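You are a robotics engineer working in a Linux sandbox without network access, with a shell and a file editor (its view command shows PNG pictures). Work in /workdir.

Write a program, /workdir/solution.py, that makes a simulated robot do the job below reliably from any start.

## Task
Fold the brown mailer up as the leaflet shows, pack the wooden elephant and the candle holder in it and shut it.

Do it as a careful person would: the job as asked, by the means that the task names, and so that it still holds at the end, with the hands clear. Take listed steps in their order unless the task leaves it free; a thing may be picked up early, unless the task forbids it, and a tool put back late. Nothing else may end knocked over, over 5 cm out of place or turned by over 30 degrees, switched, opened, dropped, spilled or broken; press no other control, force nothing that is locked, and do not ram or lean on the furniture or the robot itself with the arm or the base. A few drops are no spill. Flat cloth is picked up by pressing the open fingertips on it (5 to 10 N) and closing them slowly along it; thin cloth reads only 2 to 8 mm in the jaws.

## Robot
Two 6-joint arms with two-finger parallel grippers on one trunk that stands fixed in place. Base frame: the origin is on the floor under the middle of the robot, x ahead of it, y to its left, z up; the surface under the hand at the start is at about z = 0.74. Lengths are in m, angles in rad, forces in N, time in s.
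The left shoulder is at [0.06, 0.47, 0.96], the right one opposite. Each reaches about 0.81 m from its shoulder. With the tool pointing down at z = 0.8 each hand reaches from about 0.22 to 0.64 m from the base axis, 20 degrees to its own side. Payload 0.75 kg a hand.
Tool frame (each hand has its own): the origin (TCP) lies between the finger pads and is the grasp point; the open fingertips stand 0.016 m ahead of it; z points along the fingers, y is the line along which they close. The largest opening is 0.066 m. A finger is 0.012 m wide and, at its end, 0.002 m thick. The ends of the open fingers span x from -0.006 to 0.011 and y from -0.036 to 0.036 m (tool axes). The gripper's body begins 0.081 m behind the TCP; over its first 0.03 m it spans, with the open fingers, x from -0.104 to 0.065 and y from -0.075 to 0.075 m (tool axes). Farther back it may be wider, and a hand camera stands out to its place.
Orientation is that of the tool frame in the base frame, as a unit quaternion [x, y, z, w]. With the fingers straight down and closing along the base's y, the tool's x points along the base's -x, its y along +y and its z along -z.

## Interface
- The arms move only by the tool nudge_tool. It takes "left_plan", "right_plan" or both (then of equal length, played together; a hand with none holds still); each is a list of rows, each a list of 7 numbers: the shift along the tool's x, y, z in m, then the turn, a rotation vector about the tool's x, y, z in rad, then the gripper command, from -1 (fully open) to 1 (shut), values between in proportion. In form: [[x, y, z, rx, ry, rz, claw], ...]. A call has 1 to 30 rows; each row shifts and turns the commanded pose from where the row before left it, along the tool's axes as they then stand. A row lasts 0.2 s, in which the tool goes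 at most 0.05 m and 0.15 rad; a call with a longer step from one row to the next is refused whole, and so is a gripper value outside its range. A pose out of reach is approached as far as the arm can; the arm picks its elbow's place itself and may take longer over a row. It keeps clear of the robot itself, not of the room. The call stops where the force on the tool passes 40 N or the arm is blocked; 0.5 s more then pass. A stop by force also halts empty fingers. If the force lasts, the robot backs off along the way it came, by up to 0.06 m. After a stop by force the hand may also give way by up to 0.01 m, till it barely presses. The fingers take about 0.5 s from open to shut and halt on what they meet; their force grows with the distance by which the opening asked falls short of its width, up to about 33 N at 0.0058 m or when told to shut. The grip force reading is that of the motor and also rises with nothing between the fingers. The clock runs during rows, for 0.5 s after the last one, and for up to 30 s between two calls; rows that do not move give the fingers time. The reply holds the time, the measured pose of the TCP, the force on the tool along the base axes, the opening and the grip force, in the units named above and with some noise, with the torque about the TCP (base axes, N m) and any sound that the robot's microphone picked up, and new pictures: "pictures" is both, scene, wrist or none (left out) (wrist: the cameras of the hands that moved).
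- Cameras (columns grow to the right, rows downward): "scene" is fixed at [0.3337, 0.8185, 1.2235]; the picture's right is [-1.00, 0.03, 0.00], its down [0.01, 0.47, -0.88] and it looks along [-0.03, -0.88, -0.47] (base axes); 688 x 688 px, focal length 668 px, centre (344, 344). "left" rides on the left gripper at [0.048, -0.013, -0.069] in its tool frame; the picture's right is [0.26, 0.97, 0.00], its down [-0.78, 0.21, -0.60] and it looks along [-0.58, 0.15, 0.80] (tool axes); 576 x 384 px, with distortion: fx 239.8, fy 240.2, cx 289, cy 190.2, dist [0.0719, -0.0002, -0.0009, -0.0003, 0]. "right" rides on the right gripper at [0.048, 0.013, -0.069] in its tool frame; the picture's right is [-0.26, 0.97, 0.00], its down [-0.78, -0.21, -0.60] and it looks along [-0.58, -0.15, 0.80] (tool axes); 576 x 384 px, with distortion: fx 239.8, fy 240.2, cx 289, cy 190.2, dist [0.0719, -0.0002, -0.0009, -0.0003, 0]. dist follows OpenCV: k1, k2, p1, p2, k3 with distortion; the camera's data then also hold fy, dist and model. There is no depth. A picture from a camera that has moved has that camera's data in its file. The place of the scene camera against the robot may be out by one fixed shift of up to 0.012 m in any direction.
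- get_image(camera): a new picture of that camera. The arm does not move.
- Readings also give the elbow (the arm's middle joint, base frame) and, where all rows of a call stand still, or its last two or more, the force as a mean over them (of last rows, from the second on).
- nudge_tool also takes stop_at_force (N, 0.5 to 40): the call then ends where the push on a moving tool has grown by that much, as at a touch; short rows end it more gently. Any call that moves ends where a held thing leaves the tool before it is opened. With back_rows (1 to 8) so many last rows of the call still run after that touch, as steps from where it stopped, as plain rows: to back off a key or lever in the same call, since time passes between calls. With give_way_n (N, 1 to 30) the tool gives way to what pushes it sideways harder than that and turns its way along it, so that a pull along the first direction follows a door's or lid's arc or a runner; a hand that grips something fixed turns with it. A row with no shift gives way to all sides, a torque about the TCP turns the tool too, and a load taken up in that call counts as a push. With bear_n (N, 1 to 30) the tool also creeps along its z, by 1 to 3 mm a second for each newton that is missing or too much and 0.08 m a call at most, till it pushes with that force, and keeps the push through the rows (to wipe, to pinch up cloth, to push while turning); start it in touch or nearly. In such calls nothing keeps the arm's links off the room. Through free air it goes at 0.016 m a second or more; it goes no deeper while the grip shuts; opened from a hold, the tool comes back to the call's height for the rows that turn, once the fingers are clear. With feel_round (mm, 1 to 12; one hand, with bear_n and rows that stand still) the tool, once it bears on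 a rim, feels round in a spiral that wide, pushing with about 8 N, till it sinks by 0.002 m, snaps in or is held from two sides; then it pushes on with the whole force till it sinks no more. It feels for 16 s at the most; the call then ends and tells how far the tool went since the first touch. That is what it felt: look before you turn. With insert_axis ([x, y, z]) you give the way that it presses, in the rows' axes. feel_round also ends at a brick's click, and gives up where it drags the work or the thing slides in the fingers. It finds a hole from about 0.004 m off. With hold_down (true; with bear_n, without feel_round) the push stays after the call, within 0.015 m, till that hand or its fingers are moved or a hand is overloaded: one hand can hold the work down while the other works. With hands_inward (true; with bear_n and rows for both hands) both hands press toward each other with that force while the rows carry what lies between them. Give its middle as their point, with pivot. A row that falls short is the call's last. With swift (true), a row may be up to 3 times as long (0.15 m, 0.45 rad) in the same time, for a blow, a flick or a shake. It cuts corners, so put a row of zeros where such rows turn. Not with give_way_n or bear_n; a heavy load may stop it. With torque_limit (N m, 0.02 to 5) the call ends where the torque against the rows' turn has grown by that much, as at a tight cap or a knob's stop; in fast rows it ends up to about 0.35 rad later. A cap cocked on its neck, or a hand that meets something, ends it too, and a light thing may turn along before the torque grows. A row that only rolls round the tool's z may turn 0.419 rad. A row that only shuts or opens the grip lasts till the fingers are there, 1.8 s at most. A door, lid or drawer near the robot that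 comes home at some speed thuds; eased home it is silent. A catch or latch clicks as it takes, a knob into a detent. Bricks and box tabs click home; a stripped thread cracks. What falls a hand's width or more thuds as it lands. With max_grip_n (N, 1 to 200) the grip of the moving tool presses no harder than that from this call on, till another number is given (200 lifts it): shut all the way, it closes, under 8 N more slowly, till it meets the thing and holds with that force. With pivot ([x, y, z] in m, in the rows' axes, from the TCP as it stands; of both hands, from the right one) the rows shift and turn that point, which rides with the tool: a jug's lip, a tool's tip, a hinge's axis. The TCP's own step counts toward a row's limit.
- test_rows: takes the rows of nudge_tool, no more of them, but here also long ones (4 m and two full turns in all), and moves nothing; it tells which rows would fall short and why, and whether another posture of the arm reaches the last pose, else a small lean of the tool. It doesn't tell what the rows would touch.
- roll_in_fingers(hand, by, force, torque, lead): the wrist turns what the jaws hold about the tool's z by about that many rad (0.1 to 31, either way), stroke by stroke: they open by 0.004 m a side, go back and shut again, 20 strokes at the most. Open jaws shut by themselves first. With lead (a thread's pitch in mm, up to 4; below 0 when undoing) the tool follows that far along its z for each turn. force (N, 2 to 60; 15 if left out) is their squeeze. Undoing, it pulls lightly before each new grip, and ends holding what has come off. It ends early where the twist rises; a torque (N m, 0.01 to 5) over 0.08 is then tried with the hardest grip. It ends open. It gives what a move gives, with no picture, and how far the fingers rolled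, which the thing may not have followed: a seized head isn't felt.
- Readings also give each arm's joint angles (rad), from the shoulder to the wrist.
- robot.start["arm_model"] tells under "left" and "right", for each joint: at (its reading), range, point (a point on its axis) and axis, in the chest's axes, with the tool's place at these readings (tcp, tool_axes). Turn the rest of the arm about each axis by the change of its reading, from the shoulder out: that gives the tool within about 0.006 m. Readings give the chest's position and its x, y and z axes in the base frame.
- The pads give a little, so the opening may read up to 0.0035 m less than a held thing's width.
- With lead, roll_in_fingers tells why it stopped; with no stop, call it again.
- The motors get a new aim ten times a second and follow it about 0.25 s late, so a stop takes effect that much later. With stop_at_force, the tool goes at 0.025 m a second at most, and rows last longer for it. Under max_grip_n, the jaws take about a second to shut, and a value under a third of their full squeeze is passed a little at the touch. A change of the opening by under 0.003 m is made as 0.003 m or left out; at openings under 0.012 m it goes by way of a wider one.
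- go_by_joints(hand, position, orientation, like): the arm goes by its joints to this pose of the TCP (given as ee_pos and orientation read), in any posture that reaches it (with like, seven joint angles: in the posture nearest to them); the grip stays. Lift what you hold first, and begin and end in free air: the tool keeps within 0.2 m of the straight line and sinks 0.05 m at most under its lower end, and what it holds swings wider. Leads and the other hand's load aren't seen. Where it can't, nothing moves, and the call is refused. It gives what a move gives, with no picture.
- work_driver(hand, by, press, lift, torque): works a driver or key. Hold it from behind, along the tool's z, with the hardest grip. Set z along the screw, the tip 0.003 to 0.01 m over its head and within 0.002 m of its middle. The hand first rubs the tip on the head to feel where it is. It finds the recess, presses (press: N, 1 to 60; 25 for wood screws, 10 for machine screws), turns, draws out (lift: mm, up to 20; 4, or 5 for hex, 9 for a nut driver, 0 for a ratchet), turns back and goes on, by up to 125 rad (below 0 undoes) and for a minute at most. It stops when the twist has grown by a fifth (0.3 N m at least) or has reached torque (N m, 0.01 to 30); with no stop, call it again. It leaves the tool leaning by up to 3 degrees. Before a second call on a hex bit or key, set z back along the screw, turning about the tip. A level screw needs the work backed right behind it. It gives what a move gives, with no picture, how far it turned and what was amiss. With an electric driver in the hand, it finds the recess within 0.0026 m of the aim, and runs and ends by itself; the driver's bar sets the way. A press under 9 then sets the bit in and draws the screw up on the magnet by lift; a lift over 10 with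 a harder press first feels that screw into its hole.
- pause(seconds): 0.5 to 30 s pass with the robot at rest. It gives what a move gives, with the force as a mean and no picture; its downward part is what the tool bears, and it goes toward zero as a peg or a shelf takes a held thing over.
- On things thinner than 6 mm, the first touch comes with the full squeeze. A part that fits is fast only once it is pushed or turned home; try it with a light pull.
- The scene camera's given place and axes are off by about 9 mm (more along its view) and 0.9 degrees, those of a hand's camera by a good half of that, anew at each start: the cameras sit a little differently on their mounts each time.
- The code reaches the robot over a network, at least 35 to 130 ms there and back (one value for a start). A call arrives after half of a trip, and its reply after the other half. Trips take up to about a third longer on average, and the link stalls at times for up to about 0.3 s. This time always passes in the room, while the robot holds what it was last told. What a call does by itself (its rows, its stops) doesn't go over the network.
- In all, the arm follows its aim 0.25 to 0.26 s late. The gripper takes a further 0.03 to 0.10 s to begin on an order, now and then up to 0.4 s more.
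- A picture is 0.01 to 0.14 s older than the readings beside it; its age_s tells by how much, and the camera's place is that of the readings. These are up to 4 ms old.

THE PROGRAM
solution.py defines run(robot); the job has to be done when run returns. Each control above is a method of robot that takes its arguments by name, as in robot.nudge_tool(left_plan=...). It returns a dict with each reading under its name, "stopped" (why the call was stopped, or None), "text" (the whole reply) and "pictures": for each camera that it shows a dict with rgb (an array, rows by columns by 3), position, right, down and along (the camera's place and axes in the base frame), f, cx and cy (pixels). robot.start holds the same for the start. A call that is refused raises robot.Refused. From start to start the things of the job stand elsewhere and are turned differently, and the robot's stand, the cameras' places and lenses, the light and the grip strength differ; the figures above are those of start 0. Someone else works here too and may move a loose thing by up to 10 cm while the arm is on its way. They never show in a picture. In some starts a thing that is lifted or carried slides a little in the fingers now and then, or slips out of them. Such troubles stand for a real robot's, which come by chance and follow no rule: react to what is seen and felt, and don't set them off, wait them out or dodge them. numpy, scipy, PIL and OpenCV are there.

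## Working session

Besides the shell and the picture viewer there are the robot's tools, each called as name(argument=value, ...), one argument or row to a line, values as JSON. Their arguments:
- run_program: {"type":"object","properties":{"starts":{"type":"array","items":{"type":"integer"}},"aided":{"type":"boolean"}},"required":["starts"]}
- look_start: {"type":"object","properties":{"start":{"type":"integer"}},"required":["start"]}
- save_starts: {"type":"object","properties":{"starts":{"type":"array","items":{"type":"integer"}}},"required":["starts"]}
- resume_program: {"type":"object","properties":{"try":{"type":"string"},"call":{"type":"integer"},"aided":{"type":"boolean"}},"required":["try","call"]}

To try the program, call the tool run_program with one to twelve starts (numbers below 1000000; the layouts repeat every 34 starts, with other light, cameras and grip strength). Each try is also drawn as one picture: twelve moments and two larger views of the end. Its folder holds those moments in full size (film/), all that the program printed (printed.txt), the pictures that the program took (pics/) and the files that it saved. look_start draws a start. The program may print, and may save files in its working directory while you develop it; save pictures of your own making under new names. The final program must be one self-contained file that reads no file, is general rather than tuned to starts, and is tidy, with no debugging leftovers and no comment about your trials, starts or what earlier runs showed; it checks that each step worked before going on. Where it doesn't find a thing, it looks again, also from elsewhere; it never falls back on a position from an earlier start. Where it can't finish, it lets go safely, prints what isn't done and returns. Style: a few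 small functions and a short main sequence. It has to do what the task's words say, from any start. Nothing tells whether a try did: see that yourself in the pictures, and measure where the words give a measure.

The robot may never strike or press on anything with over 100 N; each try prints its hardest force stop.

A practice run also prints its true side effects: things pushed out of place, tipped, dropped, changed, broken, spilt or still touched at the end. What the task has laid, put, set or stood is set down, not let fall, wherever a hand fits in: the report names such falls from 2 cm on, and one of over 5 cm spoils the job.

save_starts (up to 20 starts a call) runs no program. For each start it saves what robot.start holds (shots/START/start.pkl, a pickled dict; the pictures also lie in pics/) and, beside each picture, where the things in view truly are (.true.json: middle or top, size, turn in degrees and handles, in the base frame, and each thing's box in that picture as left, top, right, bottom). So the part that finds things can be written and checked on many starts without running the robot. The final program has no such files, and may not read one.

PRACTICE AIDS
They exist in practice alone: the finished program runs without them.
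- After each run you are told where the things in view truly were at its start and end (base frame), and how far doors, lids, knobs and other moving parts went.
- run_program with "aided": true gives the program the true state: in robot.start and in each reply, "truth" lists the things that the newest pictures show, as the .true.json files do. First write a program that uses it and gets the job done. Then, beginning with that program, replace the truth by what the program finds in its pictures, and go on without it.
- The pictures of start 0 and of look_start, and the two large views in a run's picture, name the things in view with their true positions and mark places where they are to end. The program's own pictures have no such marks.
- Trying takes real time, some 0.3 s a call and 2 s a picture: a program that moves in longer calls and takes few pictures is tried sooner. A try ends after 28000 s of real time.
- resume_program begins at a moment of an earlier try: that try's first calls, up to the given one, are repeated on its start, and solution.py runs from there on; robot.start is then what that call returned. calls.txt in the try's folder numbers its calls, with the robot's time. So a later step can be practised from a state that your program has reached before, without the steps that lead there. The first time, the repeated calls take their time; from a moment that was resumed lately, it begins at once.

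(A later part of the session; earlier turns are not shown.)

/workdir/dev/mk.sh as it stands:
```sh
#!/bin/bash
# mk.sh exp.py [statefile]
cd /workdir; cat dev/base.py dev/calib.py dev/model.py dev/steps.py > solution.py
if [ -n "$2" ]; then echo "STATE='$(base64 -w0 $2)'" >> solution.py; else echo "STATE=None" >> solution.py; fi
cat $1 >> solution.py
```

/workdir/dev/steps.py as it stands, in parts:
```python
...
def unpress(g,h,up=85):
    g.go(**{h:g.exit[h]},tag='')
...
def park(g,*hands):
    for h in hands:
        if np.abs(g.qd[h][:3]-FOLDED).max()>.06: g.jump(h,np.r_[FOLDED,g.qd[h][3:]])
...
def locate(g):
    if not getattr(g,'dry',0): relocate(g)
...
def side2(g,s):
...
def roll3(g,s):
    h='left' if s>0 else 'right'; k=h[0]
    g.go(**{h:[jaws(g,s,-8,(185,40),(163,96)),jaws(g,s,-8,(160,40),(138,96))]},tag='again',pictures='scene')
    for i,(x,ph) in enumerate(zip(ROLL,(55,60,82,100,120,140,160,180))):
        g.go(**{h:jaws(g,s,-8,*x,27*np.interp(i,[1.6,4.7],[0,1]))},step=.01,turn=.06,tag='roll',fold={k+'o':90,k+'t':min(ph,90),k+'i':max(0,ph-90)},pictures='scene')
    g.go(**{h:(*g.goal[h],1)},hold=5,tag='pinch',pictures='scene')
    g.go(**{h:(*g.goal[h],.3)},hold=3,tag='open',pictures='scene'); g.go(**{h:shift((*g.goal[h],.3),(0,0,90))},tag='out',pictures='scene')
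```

```bash
cd /workdir; cat dev/steps.py
```

```text
DOWN=np.array([0,0,-1.])
def pad(roll,gap=.066): return np.array([.002,-np.sign(roll)*gap/2,.016])
def shift(way,d): return (way[0]+np.array(d)/1000,*way[1:3])
def flip(s,at,az,tilt,roll=0): return (at[0],s*at[1],at[2]),lean(s*az,tilt,s*roll)
def press(g,h,u,v,az,tilt,roll=0,force=15,w=3,claw=1,off=(0,0)):
    R=lean(az,tilt,roll); P=lambda d,f=0:g.put(np.array([u,v,w+d])+np.array([*off,0])*max(0,d-8)/77,R,claw=claw,push=DOWN*f); g.exit=getattr(g,'exit',{}); g.exit[h]=[P(0),P(8),P(30),P(85)]
    travel(g,**{h:P(85)})
    g.go(**{h:[P(50),P(20),P(8),P(0),P(0,force),P(0,force)]},tag='press')
def braced(g,h,ways,share=.7,**kw):
    o=OTHER[h]; down=g.push[o]*UP
    return g.go(**{h:ways,o:[(*g.goal[o],None,down-share*np.array(w[3])*[1,1,0]) for w in ways]},**kw)
def unpress(g,h,up=85):
    g.go(**{h:g.exit[h]},tag='')
FOLDED=np.array([.55,-.3,1.95])
def park(g,*hands):
    for h in hands:
        if np.abs(g.qd[h][:3]-FOLDED).max()>.06: g.jump(h,np.r_[FOLDED,g.qd[h][3:]])
def travel(g,bend=True,**ways):
    L={}; park(g,*ways)
    for h,w in ways.items():
        q=posture(h,*w[:2],bend)
        if q is None: raise RuntimeError('reach travel')
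        g.jump(h,np.r_[FOLDED,q[3:]]); g.jump(h,q); L[h]=[(q,None,w[2])]
    g.go(**L)
def slide(g,to,u=30,v=75,tilt=12):
    W=lambda w,f=0:{h:g.put((u,v*SIDE[h],w),lean(-SIDE[h]*90,tilt),claw=1,push=DOWN*f) for h in HANDS}
    both=lambda L:{h:[x[h] for x in L] for h in HANDS}
    travel(g,**W(90))
    g.go(**both([W(20),W(8),W(3),W(3,10),W(3,10)]),tag='grab')
    b0=g.box.copy(); L=[]; n=int(np.ceil(max(np.linalg.norm((to-b0)[:2])/.008,abs(to-b0)[2]/.05)))
    for t in np.arange(1,n+1)/n: g.box=b0+(to-b0)*t; L.append(W(3,10))
    g.go(**both(L),tag='slide')
    g.go(**both([W(3),W(9),W(90)]),tag='off')
def crack(g,h,hinge,out,r0,roll,top=45,name=None,force=10,lift=1.5,tilt=8,gap=66):
    """lift a flat flap by its edge with the pad of one finger, far enough for it to stay a little raised"""
    az=np.degrees(np.arctan2(-out[1],-out[0])); o=np.array([*out,0.]); c=np.array([*hinge,0.]); R=lean(az,tilt,roll)
    P=lambda r,w,f=(0,0,0):g.put(c+o*r+UP*w,R,pad(roll,gap/1000),1-gap/33,f)
    travel(g,**{h:P(r0+15,70)})
    braced(g,h,[P(r0+10,20),P(r0+10,8),P(r0+10,0),P(r0+6,-1,DOWN*2),P(r0+2,-1,DOWN*2),P(r0-1,-1,DOWN*2-o*2),P(r0-1,-1,DOWN*3-o*force/2),P(r0-1,-1,DOWN*3-o*force)],tag='edge')
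    def arc(a):
        co,si=np.cos(rad(a)),np.sin(rad(a)); r=np.interp(a,[15,50],[r0-1,r0-3])
        return P(r*co,r*si,-np.interp(a,[20,45],[force,force*.7])*(o*co+UP*si)+lift*min(a/25,1)*(UP*co-o*si))
    braced(g,h,[arc(a) for a in np.r_[np.arange(0,24,1.5),np.linspace(25,top,(top-22)//3)]],tag='crack',fold={name:top})
    braced(g,h,[P(r0+12,r0*np.sin(rad(top))),P(r0+15,80)],tag='cracked',fold={name:top*.45})
def astride(g,a,v,tilt,n=0,r=121):
    Q=ry(-rad(a)); return g.put([59,0,0]+Q@[r,v,n],Q@lean(-90,tilt,-90),pad(-90),-1)
def back_wall(g):
    press(g,'right',185,-50,90,35)
    crack(g,'left',(190,82),(0,1),51,-90,name='lw')
    unpress(g,'right'); locate(g)
    press(g,'right',-28,-40,180,2,force=17)
    P=lambda *a,**k:astride(g,*a,**k)
    travel(g,-1,left=P(0,160,60,80))
    g.go(left=[P(0,160,60,50),P(0,150,60,12),P(0,148,60,1),P(0,135,60,0),P(0,120,60,0),P(0,105,60,2),P(1,92,60,1)],tag='under',fold=dict(lw=26))
    tilt=lambda a:np.interp(a,[0,10,30,50,90],[60,68,88,100,110]); arc=lambda a:P(a,70,tilt(a))
    g.go(left=[P(a,92,tilt(a)) for a in(3,6,10,15,20,30,40,48)],tag='raise',fold=dict(B=42))
    g.go(left=[P(a,92,tilt(a)) for a in(35,20,12)]+[arc(12)],tag='deep',fold=dict(B=17))
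    g.go(left=[arc(a) for a in(20,30,40,50,60,70,80,90,97)],tag='raise',fold=dict(B=90,lid=7))
    wait(g,5)
    g.go(left=[arc(a) for a in(85,70,55,45)]+[P(45,210,95)],tag='back',fold=dict(B=50,lid=0))
    unpress(g,'right'); park(g,'left')
def back_over(g):
    a0=see(g,'B',50)
    press(g,'right',0,-148,90,42,claw=-1,force=18)
    arc=lambda a,v=72,n=0:astride(g,a,v,np.interp(a,[20,50,90,145],[72,90,110,130]),n,r=np.interp(a,[50,150],[135,115]))
    travel(g,-1,left=arc(a0,190,-18))
    g.go(left=[arc(a0,72,-18),*[arc(a) for a in range(60,101,10)]],tag='up',fold=dict(B=95,lid=5))
    g.go(left=[arc(a) for a in range(110,151,10)],tag='over',fold=dict(B=145,lid=8),pictures='scene')
    wait(g,10)
    g.go(left=[arc(a) for a in(135,120,105,90,75)],tag='back',fold=dict(B=85,lid=0))
    g.go(left=arc(75,210),tag='out',pictures='scene')
    unpress(g,'right'); park(g,'left','right')
def front_wall(g):
    press(g,'right',-19,-80,96,41,19,force=20,off=(0,-60))
    crack(g,'left',(-59,-64),(-1,0),61,90,name='F',lift=2,force=14,tilt=14,gap=46)
    park(g,'left'); unpress(g,'right'); locate(g)
def front_over(g):
    a0=see(g,'F',18)
    press(g,'right',22,-165,90,42,claw=-1,force=17)
    def arc(a,out=0,up=0,f=0):
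        d=rad(max(0,63-a)); r,n=61-10*np.cos(d),10*np.sin(d); co,si=np.cos(rad(a)),np.sin(rad(a))
        return g.put((-59-r*co-n*si-out,-36,r*si-n*co+up),lean(0,np.interp(a,[45,148],[22,33]),90),pad(90),-1,f*np.array([si,0,co]))
    travel(g,left=arc(a0,14,70))
    braced(g,'left',[arc(a0,14,15),arc(a0,14),arc(a0,4),*[arc(a,f=min(4,(a-a0)/8)) for a in range(int(a0)+2,101,6)]],tag='up',fold=dict(F=95))
    braced(g,'left',[arc(a,f=5) for a in range(108,149,8)],tag='over',fold=dict(F=145),pictures='scene')
    wait(g,10)
    braced(g,'left',[arc(a) for a in(135,120,105,90,75)]+[arc(75,0,70)],tag='back',fold=dict(F=85))
    park(g,'left'); unpress(g,'right'); park(g,'right')
def thing(g,name):
    if getattr(g,'dry',0): return {'wooden elephant':(np.array([.392,.263]),-159),'candle holder':(np.array([.349,-.339]),0)}[name]
    g.r=dict(g.r,**g.robot.get_image(camera='scene')); g.n+=1; t=truth(g.r)[name]; return np.array(t['centre'][:2])+[.0074,0],t['yaw']
def pick(g,h,xy,az,z=.003):
    R=lean(az,0); P=lambda dz,c:(np.r_[xy,TABLE+z+dz]-R@[.002,0,.016],R,c)
    travel(g,**{h:P(.09,-1)}); g.go(**{h:[P(.02,-1),P(0,-1)]},tag='down'); g.go(**{h:P(0,1)},hold=5,max_grip_n=15,tag='grip'); g.go(**{h:P(.1,1)},tag='lift')
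def place(g,h,xy,az,z=.003,gap=-1):
    R=lean(az,0); P=lambda dz,c:(np.r_[xy,TABLE+z+dz]-R@[.002,0,.016],R,c)
    g.go(**{h:[P(.1,1),P(.015,1),P(0,1)]},tag='lower'); g.go(**{h:P(0,gap)},hold=4,max_grip_n=200); g.go(**{h:P(.1,gap)},tag='placed')
def clear_items(g):
    xy,yaw=thing(g,'wooden elephant'); az=(yaw+90)%180-90; pick(g,'left',xy,az); place(g,'left',(.27,.45),az); park(g,'left')
    xy,yaw=thing(g,'candle holder'); pick(g,'right',xy,20); place(g,'right',(.27,-.45),20); park(g,'right')
def see(g,k,guess):
    if getattr(g,'dry',0): return guess
    if np.isnan(ang(g,k)): g.r=dict(g.r,**g.robot.get_image(camera='scene')); g.n+=1
    a=ang(g,k); return guess if np.isnan(a) else a
def locate(g):
    if not getattr(g,'dry',0): relocate(g)
def on_panel(fold,k,u,v,n=0):
    R,t=placed(fold)[k]; return R@[u,v,n]+t
def ear_way(g,s,wall,fold,a,az,tilt,roll,r=38,h=24,n=4):
    e=-1 if wall=='F' else 1; k='lr'[s<0]+wall.lower()+'e'
    return g.put(on_panel(dict(fold,**{k:a}),k,e*(59+h),s*(90+r),-n),lean(s*az,tilt,s*roll),claw=1)
def hold_base(g,s):
    press(g,'right' if s>0 else 'left',-22,-32*s,65*s,10,-29*s,force=17,off=(0,-20*s))
def ears(g,s):
    h='left' if s>0 else 'right'
    for wall,az in(('B',(-104,-61)),('F',(-93,-102))):
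        fo=dict(g.fold,**{wall:see(g,wall,82)}); k='lr'[s<0]+wall.lower()+'e'
        P=lambda a,**kw:ear_way(g,s,wall,fo,a,np.interp(a,[0,155],az),52,90,**kw)
        if wall=='B': travel(g,-1,**{h:shift(P(-20,r=90),(0,0,60))})
        g.go(**{h:[shift(P(-20,r=90),(0,0,60)),P(-20,r=50),P(-20),P(0)]},tag='at '+k)
        g.go(**{h:[P(a) for a in range(10,101,10)]},tag='in',fold={k:95})
        g.go(**{h:[P(a) for a in range(110,161,10)]},tag='over',fold={k:155},pictures='scene')
        wait(g,6)
        g.go(**{h:[P(a) for a in(140,120,100,85,70)]+[shift(P(70),rz(g.box[2])@(0,s*70,60))]},tag='back',fold={k:88})
    park(g,h)
def jaws(g,s,u,outer,inner,side=0):
    """the two finger tips at (v, w) places in the plane across the side wall"""
    o,i=np.array(outer,float),np.array(inner,float); d=i-o; gap=min(66,np.linalg.norm(d)); tilt=np.degrees(np.arctan2(d[1],-d[0]))
    return tipway(g,s,u,o,tilt,gap,side)
def tipway(g,s,u,o,tilt,gap=66,side=0):
    return g.put((u,s*o[0],o[1]),lean(-90*s,tilt,-90*s)@ry(rad(-side)),pad(-90*s,gap/1000),1-gap/33)
def raise_way(g,s,a,u=0,side=0):
    r=np.interp(a,[0,90],[77,72]); co,si=np.cos(rad(a)),np.sin(rad(a))
    return tipway(g,s,u,(93.3+r*co+1*si,2+r*si),np.interp(a,[0,60],[57,76]),66,side)
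ROLL=[((97,40),(75,96)),((97,40),(60,90)),((97,38),(51,74)),((96,32),(49,56)),((96,26),(54,42)),((96,22),(63,30)),((96,22),(73,24)),((96,24),(84,24))]
def hold_side(g,s):
    press(g,'right' if s>0 else 'left',-12,-45*s,90*s,13,-72*s,force=17,off=(0,0))
def nudge_walls(g,s):
    h='left' if s>0 else 'right'
    for wall,e,az in(('B',1,-115),('F',-1,-80)):
        P=lambda a:g.put(on_panel({wall:a},wall,e*(59+42),s*80,-5),lean(s*az,55,s*90),claw=1)
        away=rz(g.box[2])@(0,s*70,50)
        if wall=='B': travel(g,-1,**{h:shift(P(45),away)})
        g.go(**{h:[shift(P(45),away),P(45),P(70),P(80),P(92)]},tag='wall',fold={wall:88}); g.go(**{h:[P(70),shift(P(70),away)]},tag='off',fold={wall:83})
    park(g,h)
def side_wall(g,s):
    h='left' if s>0 else 'right'; k=h[0]
    crack(g,h,(0,161.1*s),(0,s),59.4,-90*s,top=70,name=k+'i',force=12)
    g.go(**{h:[tipway(g,s,0,(245,60),57),tipway(g,s,0,(240,12),57),tipway(g,s,0,(230,1),57),tipway(g,s,0,(200,1),57),tipway(g,s,0,(180,1),57),raise_way(g,s,0)]},tag='under',fold={k+'i':32})
    for A in((4,8,12,20,30,45),(60,70,80,90)): g.go(**{h:[raise_way(g,s,a) for a in A]},tag='raise',fold={k+'o':A[-1]},pictures='scene')
    g.mark('p7')
def roll(g,s):
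    h='left' if s>0 else 'right'; k=h[0]
    g.go(**{h:[raise_way(g,s,a) for a in(75,60,48)]+[tipway(g,s,0,(185,57),76)]},tag='back',fold={k+'o':50},pictures='scene')
    g.go(**{h:[jaws(g,s,-8,(185,40),(163,96)),jaws(g,s,-8,(160,40),(138,96))]},tag='again',pictures='scene')
    for i,(x,ph) in enumerate(zip(ROLL,(40,55,82,100,120,140,160,180))):
        g.go(**{h:jaws(g,s,-8,*x,27*np.interp(i,[1.6,4.7],[0,1]))},step=.01,turn=.06,tag='roll',fold={k+'o':90,k+'i':min(ph,90),k+'t':max(0,ph-90)},pictures='both' if i in(3,5,7) else 'scene')
    g.go(**{h:(*g.goal[h],1)},hold=5,tag='pinch',pictures='scene'); g.mark('p8')
    for f in(5,10,15,20): g.go(**{h:(*g.goal[h],1,DOWN*f)},hold=2,tag='down',pictures='scene')
    g.go(**{h:(*g.goal[h],1)})
    g.go(**{h:(*g.goal[h],.3)},hold=3,tag='open',pictures='scene'); g.go(**{h:shift((*g.goal[h],.3),(0,0,90))},tag='out',pictures='scene')
def pushed(g,way,f): return (*way[:3],rz(g.box[2])@np.array(f,float))
def roll2(g,s):
    h='left' if s>0 else 'right'; k=h[0]; o=OTHER[h]
    g.go(**{h:[raise_way(g,s,a) for a in(75,60,48)]+[tipway(g,s,0,(185,57),76)]},tag='back',fold={k+'o':50})
    g.go(**{h:[jaws(g,s,6,(185,40),(163,96)),jaws(g,s,6,(160,40),(138,96))]},tag='again')
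    g.go(**{h:[jaws(g,s,6,(97,40),(75,96))]},step=.01,tag='roll',fold={k+'o':90})
    g.go(**{h:[jaws(g,s,6,*x) for x in(((97,40),(60,90)),((97,36),(53,74)),((96,26),(56,60)))]},step=.01,turn=.06,tag='roll',fold={k+'i':100},pictures='scene')
    W=jaws(g,s,6,(96,24),(78,62))
    g.go(**{h:[pushed(g,jaws(g,s,6,(96,25),(66,59)),(0,0,-4)),pushed(g,W,(0,0,-10))]},step=.01,turn=.06,tag='clamp',fold={k+'i':110},pictures='scene'); g.mark('p8')
    P=lambda v,w,t=29,f=(0,0,0):pushed(g,g.put((-18,s*v,w),lean(74*s,t,-121*s),claw=1),f)
    g.go(**{o:[g.exit[o][0],g.exit[o][1],P(-10,60,25),P(45,72,30)]},tag='above')
    for v,w,ph in((50,48,120),(60,34,138),(72,22,162),(83,15,180)): g.go(**{o:P(v,w)},step=.006,tag='tuck',fold={k+'i':90,k+'t':ph-90},pictures='scene')
    g.go(**{o:P(83,15,f=(0,5*s,0))},hold=2,tag='home',pictures='scene')
    for f in(15,20,25): g.go(**{h:pushed(g,W,(0,0,-f))},hold=3,tag='press',pictures='scene')
    g.go(**{o:[P(83,15),P(50,40)]},tag='off',pictures='scene')
    g.go(**{h:[W,shift(W,(0,0,12)),shift(W,(0,s*70,30))]},tag='off',pictures='scene')
def side2(g,s):
    h='left' if s>0 else 'right'; k=h[0]; o=OTHER[h]
    G=lambda w,c,u=-60,f=0:g.put((u,-45*s,w),lean(90*s,5,180),claw=c,push=DOWN*f)
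    travel(g,**{o:G(110,-.1,-65)}); travel(g,**{h:tipway(g,s,-10,(250,60),57)})
    g.go(**{o:[G(70,-.1,-65),G(30,-.1,-65)]},tag='astride'); g.go(**{o:G(30,1,-62)},hold=4,tag='grip'); g.go(**{o:G(55,1)},tag='lift',pictures='scene')
    g.go(**{h:[tipway(g,s,-10,(245,12),57),tipway(g,s,-10,(235,1),57),tipway(g,s,-10,(215,1),57),tipway(g,s,-10,(195,1),57)]},tag='under',pictures='scene')
    g.go(**{o:[G(30,1),G(30,1,f=8)]},step=.008,tag='down',fold={k+'o':8},pictures='scene'); g.mark('p7')
    def arc(a): return tipway(g,s,-10,(93.3+102*np.cos(rad(a))+2*np.sin(rad(a)),1+102*np.sin(rad(a))),np.interp(a,[0,50],[57,70]))
    for A in((4,8,12,20,30,45),(60,70,80,90)): g.go(**{h:[arc(a) for a in A]},tag='raise',fold={k+'o':A[-1]},pictures='scene')
    for ph in(15,30,50,75,100): g.go(**{h:tipway(g,s,-10,(94-42*np.sin(rad(ph)),64+42*np.cos(rad(ph))),np.interp(ph,[0,100],[70,50]))},step=.008,tag='bend',fold={k+'t':ph},pictures='scene')
    g.go(**{h:[tipway(g,s,-10,(70,100),60),tipway(g,s,-10,(120,110),65),tipway(g,s,-10,(185,80),70)]},tag='back',fold={k+'t':55,k+'o':50},pictures='scene'); g.mark('p8')
def roll3(g,s):
    h='left' if s>0 else 'right'; k=h[0]
    g.go(**{h:[jaws(g,s,-8,(185,40),(163,96)),jaws(g,s,-8,(160,40),(138,96))]},tag='again',pictures='scene')
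    for i,(x,ph) in enumerate(zip(ROLL,(55,60,82,100,120,140,160,180))):
        g.go(**{h:jaws(g,s,-8,*x,27*np.interp(i,[1.6,4.7],[0,1]))},step=.01,turn=.06,tag='roll',fold={k+'o':90,k+'t':min(ph,90),k+'i':max(0,ph-90)},pictures='scene')
    g.go(**{h:(*g.goal[h],1)},hold=5,tag='pinch',pictures='scene')
    g.go(**{h:(*g.goal[h],.3)},hold=3,tag='open',pictures='scene'); g.go(**{h:shift((*g.goal[h],.3),(0,0,90))},tag='out',pictures='scene')
```

```bash
cd /workdir; cat dev/calib.py dev/model.py dev/check.py dev/dry.py dev/opt.py dev/o.sh dev/last.sh; cat /tmp/o6.py
```

```text
HALF=np.array([(-120,11),(-120,90),(-118.5,92),(-116,120),(-101,144),(-62,144),(-60,146),(-60,154.3),(-57,161),(-53,220.5),(53,220.5),(57,161),(60,154.3),(60,146),(62,144),(101,144),(116,120),(118.5,92),(122.5,86),(128.5,100),(141,114),(156,126),(170,133),(210,133),(228,82),(234.6,82),(236,77),(266,77),(281.5,72.5),(288,62),(290,52),(290,0)])/1000
def samples(half=HALF,gap=0.005):
    P=[];N=[]
    for s in(1,-1):
        h=half*[1,s]
        for i,(a,b) in enumerate(zip(h[:-1],h[1:])):
            L=np.linalg.norm(b-a)
            if L<0.012: continue
            d=(b-a)/L
            for t in np.arange(0.003,L-0.002,gap): P.append(a+d*t);N.append(np.array([-d[1],d[0]])*s)
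    return np.c_[P,np.zeros(len(P))],np.c_[N,np.zeros(len(P))]
def project(cam,C,Rc,X):
    x=(X-C)@Rc; z=np.maximum(x[:,2],1e-3); a,b=x[:,0]/z,x[:,1]/z
    if 'dist' in cam:
        k1,k2,p1,p2,k3=cam['dist']; r=np.minimum(a*a+b*b,9); g=1+k1*r+k2*r*r+k3*r**3
        a,b=a*g+2*p1*a*b+p2*(r+2*a*a),b*g+p1*(r+2*b*b)+2*p2*a*b
    return np.c_[cam['cx']-.5+cam['f']*a,cam['cy']-.5+cam.get('fy',cam['f'])*b]
def campose(cam): return np.array(cam['position']),Rot.from_matrix(np.column_stack([cam['right'],cam['down'],cam['along']])).as_matrix()
def fit_flat(cam,box,C0,R0,wide=1.):
    rgb=cam['rgb'].astype('f'); L=np.log(rgb[...,2]+rgb[...,1]*.3+10); dark=cv2.morphologyEx((rgb.max(2)<0.42*np.percentile(rgb.max(2),70)).astype('u1'),cv2.MORPH_OPEN,np.ones((7,7)))
    bad=cv2.dilate(dark,np.ones((9,9)))
    P,N=samples(); P=P@rz(box[2]).T+[box[0],box[1],0.743]; N=N@rz(box[2]).T
    P[:,2]-=0.003*(((C0-P)*N).sum(1)>0)
    pose=lambda x:(C0+x[:3],rotv(x[3:])@R0)
    G=cv2.GaussianBlur(L,(0,0),3);gx=cv2.Sobel(G,-1,1,0)/8*(1-bad);gy=cv2.Sobel(G,-1,0,1)/8*(1-bad)
    def score(x):
        C,R=pose(x);a=project(cam,C,R,P);n=project(cam,C,R,P+N*.001)-a;n/=np.linalg.norm(n,axis=1)[:,None]+1e-9
        v=map_coordinates(gx,a.T[::-1],order=0)*n[:,0]+map_coordinates(gy,a.T[::-1],order=0)*n[:,1];return np.clip(v,-.03,.03).sum()
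    rng=np.random.default_rng(0);x=np.zeros(6);best=score(x)
    for sc in[1]*int(1200*wide)+[.4]*400+[.15]*200:
        y=x*(sc<1)+rng.normal(size=6)*sc*wide*np.array([.005,.005,.005,.035,.035,.025]);v=score(y)
        if v>best:x,best=y,v
    for W,sig in((10,1.5),(6,1.2),(4,1),(3,.8),(2.5,.8)):
        G=cv2.GaussianBlur(L,(0,0),sig)
        C,R=pose(x);a=project(cam,C,R,P);t=project(cam,C,R,P+np.cross(UP,N)*.001)-a;n=np.c_[t[:,1],-t[:,0]];n/=np.linalg.norm(n,axis=1)[:,None]+1e-9
        n*=np.sign(((project(cam,C,R,P+N*.001)-a)*n).sum(1))[:,None]
        ts=np.arange(-W-1,W+1.01,.25);S=a[:,None]+ts[None,:,None]*n[:,None];co=[S[...,1],S[...,0]]
        v=map_coordinates(G,co,order=1,mode='nearest');d=v[:,8:]-v[:,:-8];k=d.argmax(1)
        ok=(map_coordinates(bad,co,order=0,cval=1).max(1)==0)&(d.max(1)>.06)&(k>0)&(k<d.shape[1]-1)&(((P-C)@R)[:,2]>.03)
        e=a+ts[k+4][:,None]*n
        f=lambda x:np.r_[((project(cam,*pose(x),P[ok])-e[ok])*n[ok]).sum(1),x[:3]/.03,x[3:]/.2]
        r=least_squares(f,x,loss='cauchy',f_scale=max(.4,W/6),x_scale=[.001]*3+[.005]*3);x=r.x
    cov=np.linalg.inv(r.jac.T@r.jac+np.eye(6))+np.diag([.0006]*3+[.002]*3)**2
    return pose(x),ok.sum(),np.median(np.abs(r.fun[:-6])),np.linalg.cholesky(np.linalg.inv(cov)).T
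def camera_pose(h,q,off,mount,eye):
    p,R=fk(h,q+off); return p+R@(eye[0]+mount[:3]),R@rotv(mount[3:])@eye[1]
def solve_cal(g,views,box0):
    def f(x):
        o=[]
        for h,q,eye,(C,R),W,box in views:
            k=3+12*HANDS.index(h); Cm,Rm=camera_pose(h,q,x[k:k+6],x[k+6:k+12],eye)
            T=rz(x[2]-box[2]); Cw=T@(C-[box[0],box[1],0])+[x[0],x[1],0]
            o.append(W@np.r_[Cm-Cw,logr(Rm@(T@R).T)])
        return np.r_[np.ravel(o),(x[:3]-box0)/[.03,.03,.1],x[3:]/np.tile([.025,.015,.015,.04,.04,.04,.004,.004,.004,.007,.007,.007],2)]
    r=least_squares(f,np.r_[box0,np.zeros(24)],loss='soft_l1',f_scale=2); x=r.x
    g.box=x[:3].copy()
    for i,h in enumerate(HANDS): g.off[h]=x[3+12*i:9+12*i]; g.mount[h]=x[9+12*i:15+12*i]
    return np.sqrt((r.fun[:-27].reshape(-1,6)**2).mean(1))
def calibrate(g):
    m=truth(g.r)['brown mailer']; g.box=np.array([*m['centre'][:2],rad(m['yaw']+90)]); box0=g.box.copy(); c=np.r_[g.box[:2],TABLE]
    g.park={h:(np.array([0.28,0.36*SIDE[h],1.0]),lean(-SIDE[h]*30,0)) for h in HANDS}
    g.go(**g.park,pictures='scene'); views=[]
    for h in HANDS:
        s=SIDE[h]
        for (dx,dy,z,az,tilt,roll) in [(0,.1,.18,0,-20,0),(0,.1,.12,-60,-15,0),(-.03,.16,.10,-90,30,0),(-.0,.14,.12,-90,35,70),(0.05,.12,.12,-90,30,-70),(0.08,.10,.15,-120,0,0),(0.0,.0,.10,-60,10,0)]:
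            r=g.go(**{h:(c+[dx,dy*s,z],lean(az*s,tilt,roll*s))},pictures='wrist',hold=2,tag='cal'); cam=r['pictures'][h]
            p,R=g.read(h); C0,R0=campose(cam); eye=(R.T@(C0-p),R.T@R0)
            P,n,med,W=fit_flat(cam,g.box,*camera_pose(h,g.q(h),g.off[h],g.mount[h],eye))
            if n>60 and med<.5: views.append((h,g.q(h),eye,P,W,g.box.copy()))
        g.go(**{h:g.park[h]})
    say('cal',solve_cal(g,views,box0).round(1),g.box,box0,*[(np.degrees(g.off[h]).round(1),(g.mount[h]*1000).round(1)) for h in HANDS])
    for h in HANDS: g.goal[h]=g.pose(h)
    g.mark('cal')
def mirrored(half): return half+[(u,-v) for u,v in half[::-1]]
PANELS={'base':(None,None,None,mirrored([(-59,93.3),(59,93.3)])),
 'F':('base',(-59,0),(-1,0),mirrored([(-111,0),(-113,7),(-120,11),(-120,90),(-59,90)])),
 'B':('base',(59,0),(1,0),mirrored([(59,90),(120,90)])),
 'lid':('B',(120,0),(1,0),mirrored([(120,82),(234.6,82)])),
 'tk':('lid',(234.6,0),(1,0),mirrored([(234.6,77),(266,77),(281.5,72.5),(288,62),(290,52)]))}
for k,s in(('l',1),('r',-1)):
    flip=lambda P,a=1:[(a*u,s*v) for u,v in P][::a*s]
    ear=[(62,90),(62,144),(101,144),(116,120),(118.5,90)]
    PANELS.update({k+'fe':('F',(0,90*s),(0,s),flip(ear,-1)),k+'be':('B',(0,90*s),(0,s),flip(ear)),
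      k+'o':('base',(0,93.3*s),(0,s),flip([(-60,93.3),(-60,154.3),(60,154.3),(60,93.3)])),
      k+'t':(k+'o',(0,154.3*s),(0,s),flip([(-58,154.3),(-58,161.1),(58,161.1),(58,154.3)])),
      k+'i':(k+'t',(0,161.1*s),(0,s),flip([(-57,161.1),(-53,220.5),(53,220.5),(57,161.1)])),
      k+'w':('lid',(0,82*s),(0,s),flip([(122.5,82),(122.5,86),(128.5,100),(141,114),(156,126),(170,133),(210,133),(228,82)]))})
def placed(fold):
    """for each panel, turn and shift (mm) from the flat blank's mid-plane to its place in the box frame"""
    T={}
    for k,(parent,at,out,_) in PANELS.items():
        if parent is None: T[k]=(np.eye(3),np.array([0,0,1.5])); continue
        R,t=T[parent]; c=np.array([*at,0.]); Q=rotv(np.array([out[1],-out[0],0])*rad(fold.get(k,0))); T[k]=(R@Q,t+R@(c-Q@c))
    return T
from scipy.spatial import cKDTree
def boxpts(x0,x1,y0,y1,z0,z1,d=7):
    a=[np.linspace(l,h,max(2,int((h-l)/d)+1)) for l,h in((x0,x1),(y0,y1),(z0,z1))];P=np.stack(np.meshgrid(*a,indexing='ij'),-1).reshape(-1,3)
    return P[(np.isclose(P,[x0,y0,z0])|np.isclose(P,[x1,y1,z1])).any(1)]
def fingerpts():
    S=np.array([(16,-4,9,0,2),(-34,-21,15,4,22),(-54,-28,29,6,27),(-81,-22,30,8,27)]);P=[]
    for z in np.r_[np.arange(16,-30,-3),np.arange(-30,-82,-5)]:
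        x0,x1,y0,y1=[np.interp(-z,-S[:,0],S[:,i]) for i in(1,2,3,4)];P.append(boxpts(x0,x1,y0,y1,z,z,4))
    P=np.unique(np.vstack(P),axis=0);return P
FING=fingerpts()
PARTS={'rail':boxpts(-22,30,-77,77,-108,-81),'bigcam':boxpts(-115,-62,-22,22,-150,-100),'neck':boxpts(-62,-30,-10,10,-140,-115),'wrist':boxpts(-40,20,-30,30,-200,-108)}
def handpts(h,q,claw,f=None):
    p,R,pts,ax=fk(h,q,True);o=33*(1-claw)/2;s=-SIDE[h]
    L=dict(PARTS,cam=boxpts(40,68,13*s-14,13*s+14,-95,-66));F=np.vstack([FING+[0,o,0],(FING+[0,o,0])*[1,-1,1]])
    L['tip']=F[F[:,2]>4];L['finger']=F[F[:,2]<=4]
    W={k:p*1000+v@R.T for k,v in L.items()}
    e,w=pts[2]*1000,pts[4]*1000;d=unit(w-e);a=unit(np.cross(d,UP));b=np.cross(d,a)
    W['arm']=np.array([e+(w-e)*t+30*(a*np.cos(c)+b*np.sin(c)) for t in np.linspace(0,1.05,25) for c in np.arange(0,6.2,.6)])
    return W
def paneldist(P,poly):
    poly=np.array(poly,float);a=poly;b=np.roll(poly,-1,0);d=b-a;r=P[:,None,:2]-a
    t=np.clip((r*d).sum(2)/((d*d).sum(1)+1e-9),0,1);e=np.linalg.norm(r-t[...,None]*d,axis=2).min(1)
    cr=((a[:,1]>P[:,1:2])!=(b[:,1]>P[:,1:2]))&(P[:,0:1]<a[:,0]+d[:,0]*(P[:,1:2]-a[:,1])/(d[:,1]+1e-9));e[cr.sum(1)%2==1]=0
    return np.hypot(e,np.maximum(abs(P[:,2])-1.5,0))
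def draw(W,T,box,tag):
    ims=[]
    for M in(np.array([[0,-1,0],[-1,0,0]]),np.array([[0,-1,0],[0,0,-1]]),np.array([[1,0,0],[0,0,-1]])):
        im=np.full((330,400,3),255,np.uint8);o=np.array([200,165 if M[1,0] else 300]);px=lambda P:(P@M.T*.75+o).astype(np.int32)
        for h,c in(('left',(0,0,200)),('right',(200,0,0))):
            P=px((np.vstack(list(W[h].values()))-[box[0]*1000,box[1]*1000,740])@rz(box[2]));P=P[(P>=0).all(1)&(P<[400,330]).all(1)];im[P[:,1],P[:,0]]=c
        for k,(R,t) in T.items(): cv2.polylines(im,[px(np.c_[PANELS[k][3],np.zeros(len(PANELS[k][3]))]@R.T+t)],True,(0,110,0),1)
        x=175-box[0]*1000;cv2.polylines(im,[px(np.array([(x-200,300,90),(x,300,90),(x,-300,90),(x,-300,50),(x-200,-300,50)]))],False,(90,90,90))
        ims.append(im)
    im=np.hstack(ims);cv2.putText(im,tag,(3,14),0,.5,(0,0,0));return im
prev={};shots=[];want=sys.argv[1:];last={}
for n,(tag,paths,box,fold) in enumerate(f.frames):
    m=max(map(len,paths.values()));worst={}
    key=tag.split()[0] if tag else ''
    for i in sorted(set([*range(0,m,2),m-1])):
        fo=fold[min(len(fold)-1,int(round((i+1)/m*len(fold)-1)))] if isinstance(fold,list) else {k:prev.get(k,0)+(fold[k]-prev.get(k,0))*(i+1)/m for k in fold}
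        T=placed(fo);W={h:handpts(h,*paths[h][min(i,len(paths[h])-1)]) for h in HANDS}
        def note(k,d,lim):
            if d<lim and d<worst.get(k,(99,))[0]: worst[k]=(d,i)
        for h in HANDS:
            q=paths[h][min(i,len(paths[h])-1)][0];note(f'{h[0]}.limit',np.degrees(margin(q)),6);note(f'{h[0]}.elbow',np.degrees(q[2]-BEND),22)
            w=paths[h][min(i,len(paths[h])-1)]
            if len(w)>2 and np.any(w[2]):
                for part,P in handpts(h,q+jac(h,q)[:3].T@w[2]/GAIN,w[1]).items(): note(f'{h[0]}.{part}/cmdplat',np.hypot(np.maximum(P[:,0]-175,0),np.maximum(P[:,2]-830,0)).min(),10)
            for part,P in W[h].items():
                if part!='tip': note(f'{h[0]}.{part}/table',P[:,2].min()-740,2 if part=='finger' else 10)
                note(f'{h[0]}.{part}/platform',np.hypot(np.maximum(P[:,0]-175,0),np.maximum(P[:,2]-830,0)).min(),10)
                note(f'{h[0]}.{part}/leaflet',(560+np.maximum(P[:,2]-740,0)*.4-P[:,0])[P[:,2]<960].min(initial=99),0)
                if part=='tip': continue
                B=(P-[box[0]*1000,box[1]*1000,740])@rz(box[2])
                if np.abs(B).max(1).min()>300: continue
                for k,(R,t) in T.items():
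                    L=(B-t)@R;L=L[abs(L[:,2])<12]
                    if len(L): note(f'{h[0]}.{part}/{k}',paneldist(L,PANELS[k][3]).min(),1.5 if part=='finger' else 8)
        note('hands',cKDTree(np.vstack(list(W['left'].values()))).query(np.vstack(list(W['right'].values())),distance_upper_bound=30)[0].min(),20)
    prev=fo
    old,last=last,worst;worst={k:v for k,v in worst.items() if k not in old or v[0]<old[k][0]-1}
    if worst: print(n,tag,f'({m})',' '.join(f'{k}={d:.0f}@{i}' for k,(d,i) in worst.items()))
    if 'q' in want: print('   ',n,tag,*[paths[h][-1][0].round(1) for h in HANDS])
    if str(n) in want or tag in want: shots.append(draw(W,T,box,f'{n} {tag}'))
if shots: cv2.imwrite('/workdir/pics/a.png',np.vstack(shots))
import sys,os,pickle,numpy as np
os.makedirs('/tmp/dry',exist_ok=True);src=open('/workdir/solution.py').read();os.chdir('/tmp/dry')
M={};exec(compile(src,'solution.py','exec'),M);globals().update(M)
class Fake:
    Refused=KeyboardInterrupt
    def __init__(s): s.start=pickle.load(open('/workdir/shots/5/start.pkl','rb'));s.g=None;s.frames=[]
    def reply(s):
        g=s.g;r=dict(stopped=None,text='',time=0,pictures={})
        for h in HANDS:
            q=g.qd[h]-g.off[h] if h in g.qd else reach(h,*g.goal[h],g.qc[h])-g.off[h];p,R=fk(h,q)
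            r.update({h+'_ee_pos':p,h+'_orientation':Rot.from_matrix(R).as_quat(),h+'_joint angles':np.insert(q,2,0),h+'_wrist_force':[0,0,0],h+'_grip_width':.033*(1-g.claw[h])})
        return r
    def nudge_tool(s,**kw): return s.reply()
    pause=get_image=nudge_tool
    def go_by_joints(s,hand,like,**kw):
        s.g.qd[hand]=np.delete(like,2)+s.g.off[hand];return s.reply()
f=Fake();g=Rig(f);f.g=g
if STATE: g.restore(STATE);g.r=f.reply()
g.dry=True
rep=g.report
def report(tag,hands):
    f.frames.append((tag,{h:list(g.path[h]) if h in g.path and h in hands else [(g.q(h)+g.off[h],g.claw[h])] for h in HANDS},g.box.copy(),dict(getattr(g,'fold',{}))));rep(tag,hands)
g.report=report
try: main(g)
except RuntimeError as e: print('FAIL',e)
pickle.dump(f.frames,open('/tmp/dry/frames.pkl','wb'));print('calls',g.n)
if os.path.exists('/workdir/dev/check.py'): exec(open('/workdir/dev/check.py').read())
# static clearance search: exec this, then search(frames, {name:(lo,hi)})
NOOUT=1
for _f in('base','model','steps'): exec(open(f'/workdir/dev/{_f}.py').read())
_c=open('/workdir/dev/check.py').read();exec(_c[:_c.index('prev={}')])
class G(Rig):
    def __init__(s,box): s.box=np.array(box,float)
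g=G([.356,0,0])
def score(frames,verbose=False,pics=None):
    worst={};q={};ims=[]
    def note(k,d,i):
        if d<worst.get(k,(99,))[0]: worst[k]=(d,i)
    for i,(ways,fold,touch) in enumerate(frames):
        W={};T=placed(fold)
        for h in HANDS:
            if h not in ways: W[h]=handpts(h,np.r_[FOLDED,0,1.4,0],1);continue
            w=ways[h];a=reach(h,*w[:2],q[h]) if h in q else posture(h,*w[:2],ways.get('bend'+h[0],True))
            if a is None: return -99-i
            if h in q: note(h[0]+'.swing',(1.5-abs(a-q[h])[3])*30,i)
            q[h]=a;W[h]=handpts(h,a,w[2]);note(h[0]+'.limit',np.degrees(margin(a))*1.5,i);note(h[0]+'.elbow',np.degrees(a[2]-BEND)-15,i)
            note(h[0]+'.sing',abs(a[4])*30+8*(abs(a[3])<.3),i)
            for part,P in W[h].items():
                if part not in('tip','finger'): note(f'{h[0]}.{part}/table',P[:,2].min()-740,i)
                if part=='finger': note(f'{h[0]}.{part}/table',(P[:,2].min()-740)*5+8,i)
                note(f'{h[0]}.{part}/platform',np.hypot(np.maximum(P[:,0]-175,0),np.maximum(P[:,2]-830,0)).min(),i)
                note(f'{h[0]}.{part}/leaflet',(575+np.maximum(P[:,2]-740,0)*.4-P[:,0])[P[:,2]<960].min(initial=99),i)
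                B=(P-[g.box[0]*1000,g.box[1]*1000,740])@rz(g.box[2])
                for k,(R,t) in T.items():
                    if part in('tip','finger') and (h[0]+'.'+k in touch or abs(R[2,2]-1)<1e-6 and t[2]<2): continue
                    L=(B-t)@R;pp=np.array(PANELS[k][3]);L=L[(abs(L[:,2])<25)&(L[:,:2]>pp.min(0)-25).all(1)&(L[:,:2]<pp.max(0)+25).all(1)]
                    if len(L): d=paneldist(L,pp);note(f'{h[0]}.{part}/{k}',d.min()*(2 if part in('tip','finger') else 1)-(d<4).sum()**.5,i)
        if all(h in ways for h in HANDS):
            A,B=[np.vstack(list(W[h].values())) for h in HANDS];d=cKDTree(A).query(B,distance_upper_bound=40)[0];note('hands',min(d.min(),40)-5-(d<10).sum()**.5,i)
        if pics and i in pics: ims.append(draw(W,T,g.box,str(i)))
    if ims: cv2.imwrite('/workdir/pics/a.png',np.vstack(ims))
    v=sorted(worst.items(),key=lambda x:x[1][0])
    if verbose: print('  ',' '.join(f'{k}={d:.0f}@{i}' for k,(d,i) in v[:7]),*[x.round(1) for x in q.values()])
    d=np.array([x[1][0] for x in v]);return -3*np.log(np.exp(-d/3).sum())
def search(make,space,secs=40,bonus=lambda **p:0,x0=None,seed=0,pics=None):
    rng=np.random.default_rng(seed);K=list(space);lo,hi=np.array([space[k] for k in K],float).T;t0=time.time();pool=[]
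    def f(x): p=dict(zip(K,x));return score(make(**p))+bonus(**p)
    if x0: x=np.array([x0[k] for k in K],float);pool.append((f(x),x))
    while time.time()-t0<secs:
        u=(time.time()-t0)/secs
        if u<.3 and not x0: x=rng.uniform(lo,hi)
        else: x=np.clip(pool[int(rng.integers(0,min(len(pool),max(1,int(8*(1-u))))))][1]+rng.normal(size=len(K))*(hi-lo)*.15*(1.1-u)*(rng.random(len(K))<.5),lo,hi)
        pool.append((f(x),x));pool.sort(key=lambda a:-a[0])
    p=dict(zip(K,pool[0][1].round()));print(len(pool),round(pool[0][0],1),{k:int(v) for k,v in p.items()});score(make(**p),True,pics);return p
#!/bin/bash
cd /workdir; cat $(dev/last.sh)/out.txt | sed 's/ ?[a-zA-Z,]*$//; s/ tilt 0//'
ls -d /workdir/runs/* | tail -1
exec(open('/workdir/dev/opt.py').read())
g.box[0]=.39
import sys
def make(hu,haz,ht,hr,u,t0):
    F=[];fo=dict(B=84,F=84,lid=4,lw=15,rw=15,rfe=88,rbe=88,lfe=88,lbe=88,ro=90,rt=90,ri=90,lo=90);T=['l.lo','l.li','l.lt','l.lfe','l.lbe','r.lo','r.li','r.lt','r.lfe','r.lbe']
    for v,w,ph,t in((45,60,110,t0),(60,34,138,ht),(83,15,180,ht)):
        F.append(({'left':jaws(g,1,u,(96,24),(78,62)),'right':g.put((hu,v,w),lean(haz,t,hr),claw=1)},dict(fo,li=min(ph,120),lt=max(0,ph-120)),T))
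    return F
search(make,dict(hu=(-25,25),haz=(50,120),ht=(15,55),t0=(15,55),hr=(-130,130),u=(-20,20)),70,lambda u,hu,**k:-abs(u)*.1-abs(hu)*.1,pics=[0,2],seed=int(sys.argv[1]))
```

View /workdir/start0/pics/000_scene.png

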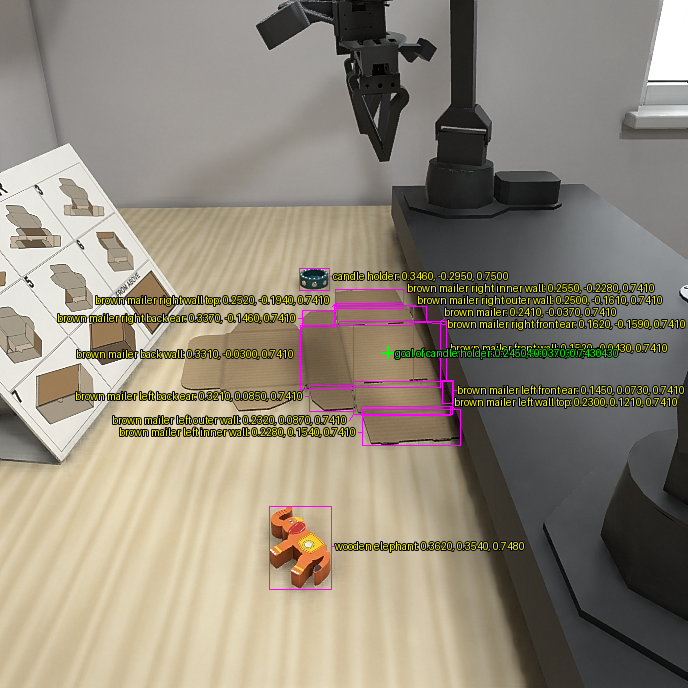

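```bash
cd /workdir; cat > dev/e4.py <<'EOF'
def main(g):
    g.fold.update(F=70,B=70)
    unpress(g,'left'); park(g,'left'); locate(g)
    side2(g,1); roll3(g,1)
EOF
sed -i 's/G=lambda w,c,u=-60,f=0:g.put((u,-45\*s,w),lean(90\*s,5,180)/G=lambda w,c,u=-60,f=0:g.put((u,-62*s,w),lean(90*s,8,180)/' dev/steps.py
dev/mk.sh dev/e4.py runs/037_start5/state_p6.pkl; python dev/dry.py; tail -5 runs/037_start5/out.txt
```

```text
calls 214
11 under (5) l.finger/table=2@4 l.finger/li=0@4
14 raise (4) l.finger/li=1@0
19 bend (3) l.bigcam/lw=1@2 l.finger/li=0@2
27 roll (3) l.finger/li=0@2
30 pinch (1) l.finger/lfe=0@0 l.finger/lo=0@0 l.finger/lt=0@0 l.finger/li=0@0
#177 in |r e[ 0 -2 -2] r0 F[-6 -7  4] w0  || F=77 rfe=95
#178 over |r e[ 0 -1 -1] r0 F[-2 -4  4] w0  || F=59 rfe=172
#179 wait 6  || 
#180 back |r e[ 0  0 -1] r0 F[ 6  4 -6] w0  || F=64 rfe=102
MARK p6 call 181
```

```bash
cd /workdir; sed -i 's/G(110,-.1,-65)/G(110,-.7,-72)/; s/G(70,-.1,-65),G(30,-.1,-65)/G(70,-.7,-72),G(30,-.7,-72)/' dev/steps.py
dev/mk.sh dev/e4.py runs/037_start5/state_p6.pkl; python dev/dry.py
```

```text
calls 214
11 under (5) l.finger/table=2@4 l.finger/li=0@4
14 raise (4) l.finger/li=1@0
19 bend (3) l.bigcam/lw=1@2 l.finger/li=0@2
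27 roll (3) l.finger/li=0@2
30 pinch (1) l.finger/lfe=0@0 l.finger/lo=0@0 l.finger/lt=0@0 l.finger/li=0@0
```

resume_program(
  try="037_start5",
  call=181,
  aided=true,
)

```text
start 5: the program ran to its end; ended at 495 s after 35 calls; force stops 0; side effects: gift box front is still touched; picture: runs/045_start5/film.png
truly, at the start (base frame, m): brown mailer middle [0.315, -0.041, 0.741], turned -87.0 degrees; wooden elephant middle [0.385, 0.263, 0.748], turned -159.0 degrees; brown mailer inside top [0.319, -0.04, 0.743], turned -87.0 degrees; candle holder middle [0.342, -0.339, 0.75], turned -90.0 degrees; brown mailer right inner wall middle [0.325, -0.231, 0.741], turned to 0.0 degrees (shut 90.0, open 0.0); brown mailer right wall top middle [0.323, -0.198, 0.741], turned to 0.0 degrees (shut 90.0, open 0.0); brown mailer right back ear middle [0.409, -0.152, 0.741], turned to 0.0 degrees (shut 90.0, open 0.0); brown mailer right outer wall middle [0.321, -0.164, 0.741], turned to -0.0 degrees (shut 90.0, open 0.0); brown mailer right lid wing middle [0.498, -0.136, 0.741], turned to 0.0 degrees (shut 90.0, open 0.0); brown mailer right front ear middle [0.233, -0.161, 0.741], turned to -0.0 degrees (shut 90.0, open 0.0); brown mailer left outer wall middle [0.308, 0.083, 0.741], turned to -0.0 degrees (shut 90.0, open 0.0); brown mailer left wall top middle [0.306, 0.117, 0.741], turned to 0.0 degrees (shut 90.0, open 0.0); brown mailer left front ear middle [0.22, 0.071, 0.741], turned to -0.0 degrees (shut 90.0, open 0.0); brown mailer left inner wall middle [0.304, 0.15, 0.741], turned to 0.0 degrees (shut 90.0, open 0.0); brown mailer back wall middle [0.404, -0.036, 0.741], turned to -0.0 degrees (shut 90.0, open 0.0); brown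 mailer left back ear middle [0.397, 0.08, 0.741], turned to 0.0 degrees (shut 90.0, open 0.0)
truly, at the end (base frame, m): brown mailer middle [0.401, 0.007, 0.742], turned -89.0 degrees; wooden elephant middle [0.265, 0.448, 0.748], turned -160.0 degrees; candle holder middle [0.264, -0.451, 0.75], turned -90.0 degrees; brown mailer right front ear middle [0.369, -0.083, 0.771], turned to 93.3 degrees (shut 90.0, open 0.0); brown mailer left inner wall middle [0.398, 0.115, 0.815], turned to 63.9 degrees (shut 90.0, open 0.0); brown mailer front wall middle [0.341, 0.005, 0.772], turned to 89.0 degrees (shut 90.0, open 0.0); brown mailer right outer wall middle [0.403, -0.117, 0.742], turned to 0.7 degrees (shut 90.0, open 0.0); brown mailer left front ear middle [0.365, 0.095, 0.771], turned to 91.7 degrees (shut 90.0, open 0.0); brown mailer left lid wing middle [0.483, 0.112, 0.858], turned to 20.8 degrees (shut 90.0, open 0.0); brown mailer right back ear middle [0.446, -0.086, 0.777], turned to 81.1 degrees (shut 90.0, open 0.0); brown mailer left outer wall middle [0.398, 0.119, 0.766], turned to 51.7 degrees (shut 90.0, open 0.0); brown mailer left back ear middle [0.441, 0.098, 0.777], turned to 88.7 degrees (shut 90.0, open 0.0); brown mailer right wall top middle [0.404, -0.151, 0.742], turned to -0.1 degrees (shut 90.0, open 0.0); brown mailer lid middle [0.493, 0.009, 0.855], turned to 2.5 degrees (shut 90.0, open 0.0); brown mailer right inner wall middle [0.405, -0.184, 0.743], turned to 0.1 degrees (shut 90.0, open 0.0); brown mailer back wall middle [0.469, 0.008, 0.771], turned to 72.2 degrees (shut 90.0, open 0.0)
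truly, parts that move: brown mailer right inner wall turns from 90 (shut) to 0 (open) degrees: 0 at the start, 0 to 0.1 on the way, 0.1 at the end; brown mailer right wall top turns from 90 (shut) to 0 (open) degrees: 0 at the start, -0.1 to 0 on the way, -0.1 at the end; brown mailer right back ear turns from 90 (shut) to 0 (open) degrees: 0 at the start, 0 to 81.2 on the way, 81.1 at the end; brown mailer right outer wall turns from 90 (shut) to 0 (open) degrees: -0 at the start, -0 to 0.7 on the way, 0.7 at the end; brown mailer right lid wing turns from 90 (shut) to 0 (open) degrees: 0 at the start, 0 to 12.1 on the way, 12.1 at the end; brown mailer right front ear turns from 90 (shut) to 0 (open) degrees: -0 at the start, -0 to 101.9 on the way, 93.3 at the end; brown mailer left outer wall turns from 90 (shut) to 0 (open) degrees: -0 at the start, -0 to 90.6 on the way, 51.7 at the end; brown mailer left wall top turns from 90 (shut) to 0 (open) degrees: 0 at the start, 0 to 58.9 on the way, 26.3 at the end
```

```bash
cd /workdir; dev/o.sh | tail -40
```

```text
#190 astride |r e[-1  0  0] r0 F[1 2 4] w56  || rfe=94
#191 grip |r e[0 0 0] r0 F[-6 -5  3] w2  || [0.399, 0.006, 0.742] 1 F=90
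#192 lift |r e[0 0 1] r0 F[-1  0 -5] w2  || [0.4, 0.005, 0.754] 1 tilt 12 F=77
#193 under |l e[-2  1 -1] r0 F[-7  4  5] w66  || [0.4, 0.005, 0.755] 1 tilt 13
#194 down |r e[ 1 -1  0] r0 F[ 2  2 17] w2  || [0.401, 0.005, 0.742] 1 F=90 lo=5 lt=2 li=2
MARK p7 call 194
#195 raise |l e[ 0 -1  0] r0 F[ 4  0 -7] w66  || lo=41 lt=7 li=6
#196 raise |l e[-3  1 -1] r0 F[-7  6  3] w66  || lo=83
#197 bend |l e[-2  1 -1] r0 F[-2  3 -5] w66  || lo=90
#198 bend |l e[0 2 1] r0 F[-7  7  5] w66  || [0.401, 0.005, 0.741] 1 lbe=92 lt=14 li=12
#199 bend |l e[0 1 3] r0 F[-8  7  6] w65  || lbe=94 lt=32
#200 bend |l e[0 0 3] r0 F[-8  6  5] w65  || lbe=100 lt=59
#201 bend |l e[1 0 8] r1 F[-9  9 10] w65  || [0.402, 0.005, 0.741] 1 lbe=98 lt=50 li=47
#202 back |l e[2 0 1] r0 F[ 2 -3  2] w66  || lbe=89 lo=50 lt=28 li=21
MARK p8 call 202
#203 again |l e[-1  1 -2] r1 F[-7  4  5] w60  || [0.402, 0.005, 0.742] 1
#204 roll |l e[-1  2 -2] r1 F[-6  6  6] w61  || [0.402, 0.005, 0.741] 1 lo=80 lt=30
#205 roll |l e[-1  1 -1] r0 F[-2  2 -5] w60  || lo=86 lt=35 li=25
#206 roll |l e[-1  0  2] r0 F[-2  3 -4] w58  || lbe=93 lo=89 lt=46 li=33
#207 roll |l e[ 0 -1  5] r1 F[-5  5  1] w52  || lbe=97 lt=48 li=52
  slipped in row 5
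#209 roll |l e[ 4 -2  7] r1 F[ 4  0 11] w45  || [0.402, 0.004, 0.741] 0 lfe=95 lbe=94 lo=91 lt=34 li=87
#210 roll |l e[ 4 -6 14] r2 F[-10  14  19] w38  || lbe=92 lt=25 li=103
#211 roll |l e[ 4 -9 19] r3 F[-6  9 18] w35  || B=72 lfe=92 lbe=90 li=108
#212 roll |l e[  4 -14  19] r4 F[-4  3 14] w34  || lo=89
#213 pinch |l e[  4 -14  19] r4 F[-3  1 14] w34  || 
#214 open |l e[  4 -14  19] r3 F[-4  3 16] w33  || li=110
  slipped in row 4
#216 out |l e[-2 -1  0] r0 F[-2  3 -5] w24  || [0.401, 0.007, 0.742] 1 lo=52 li=64 lid=2
```

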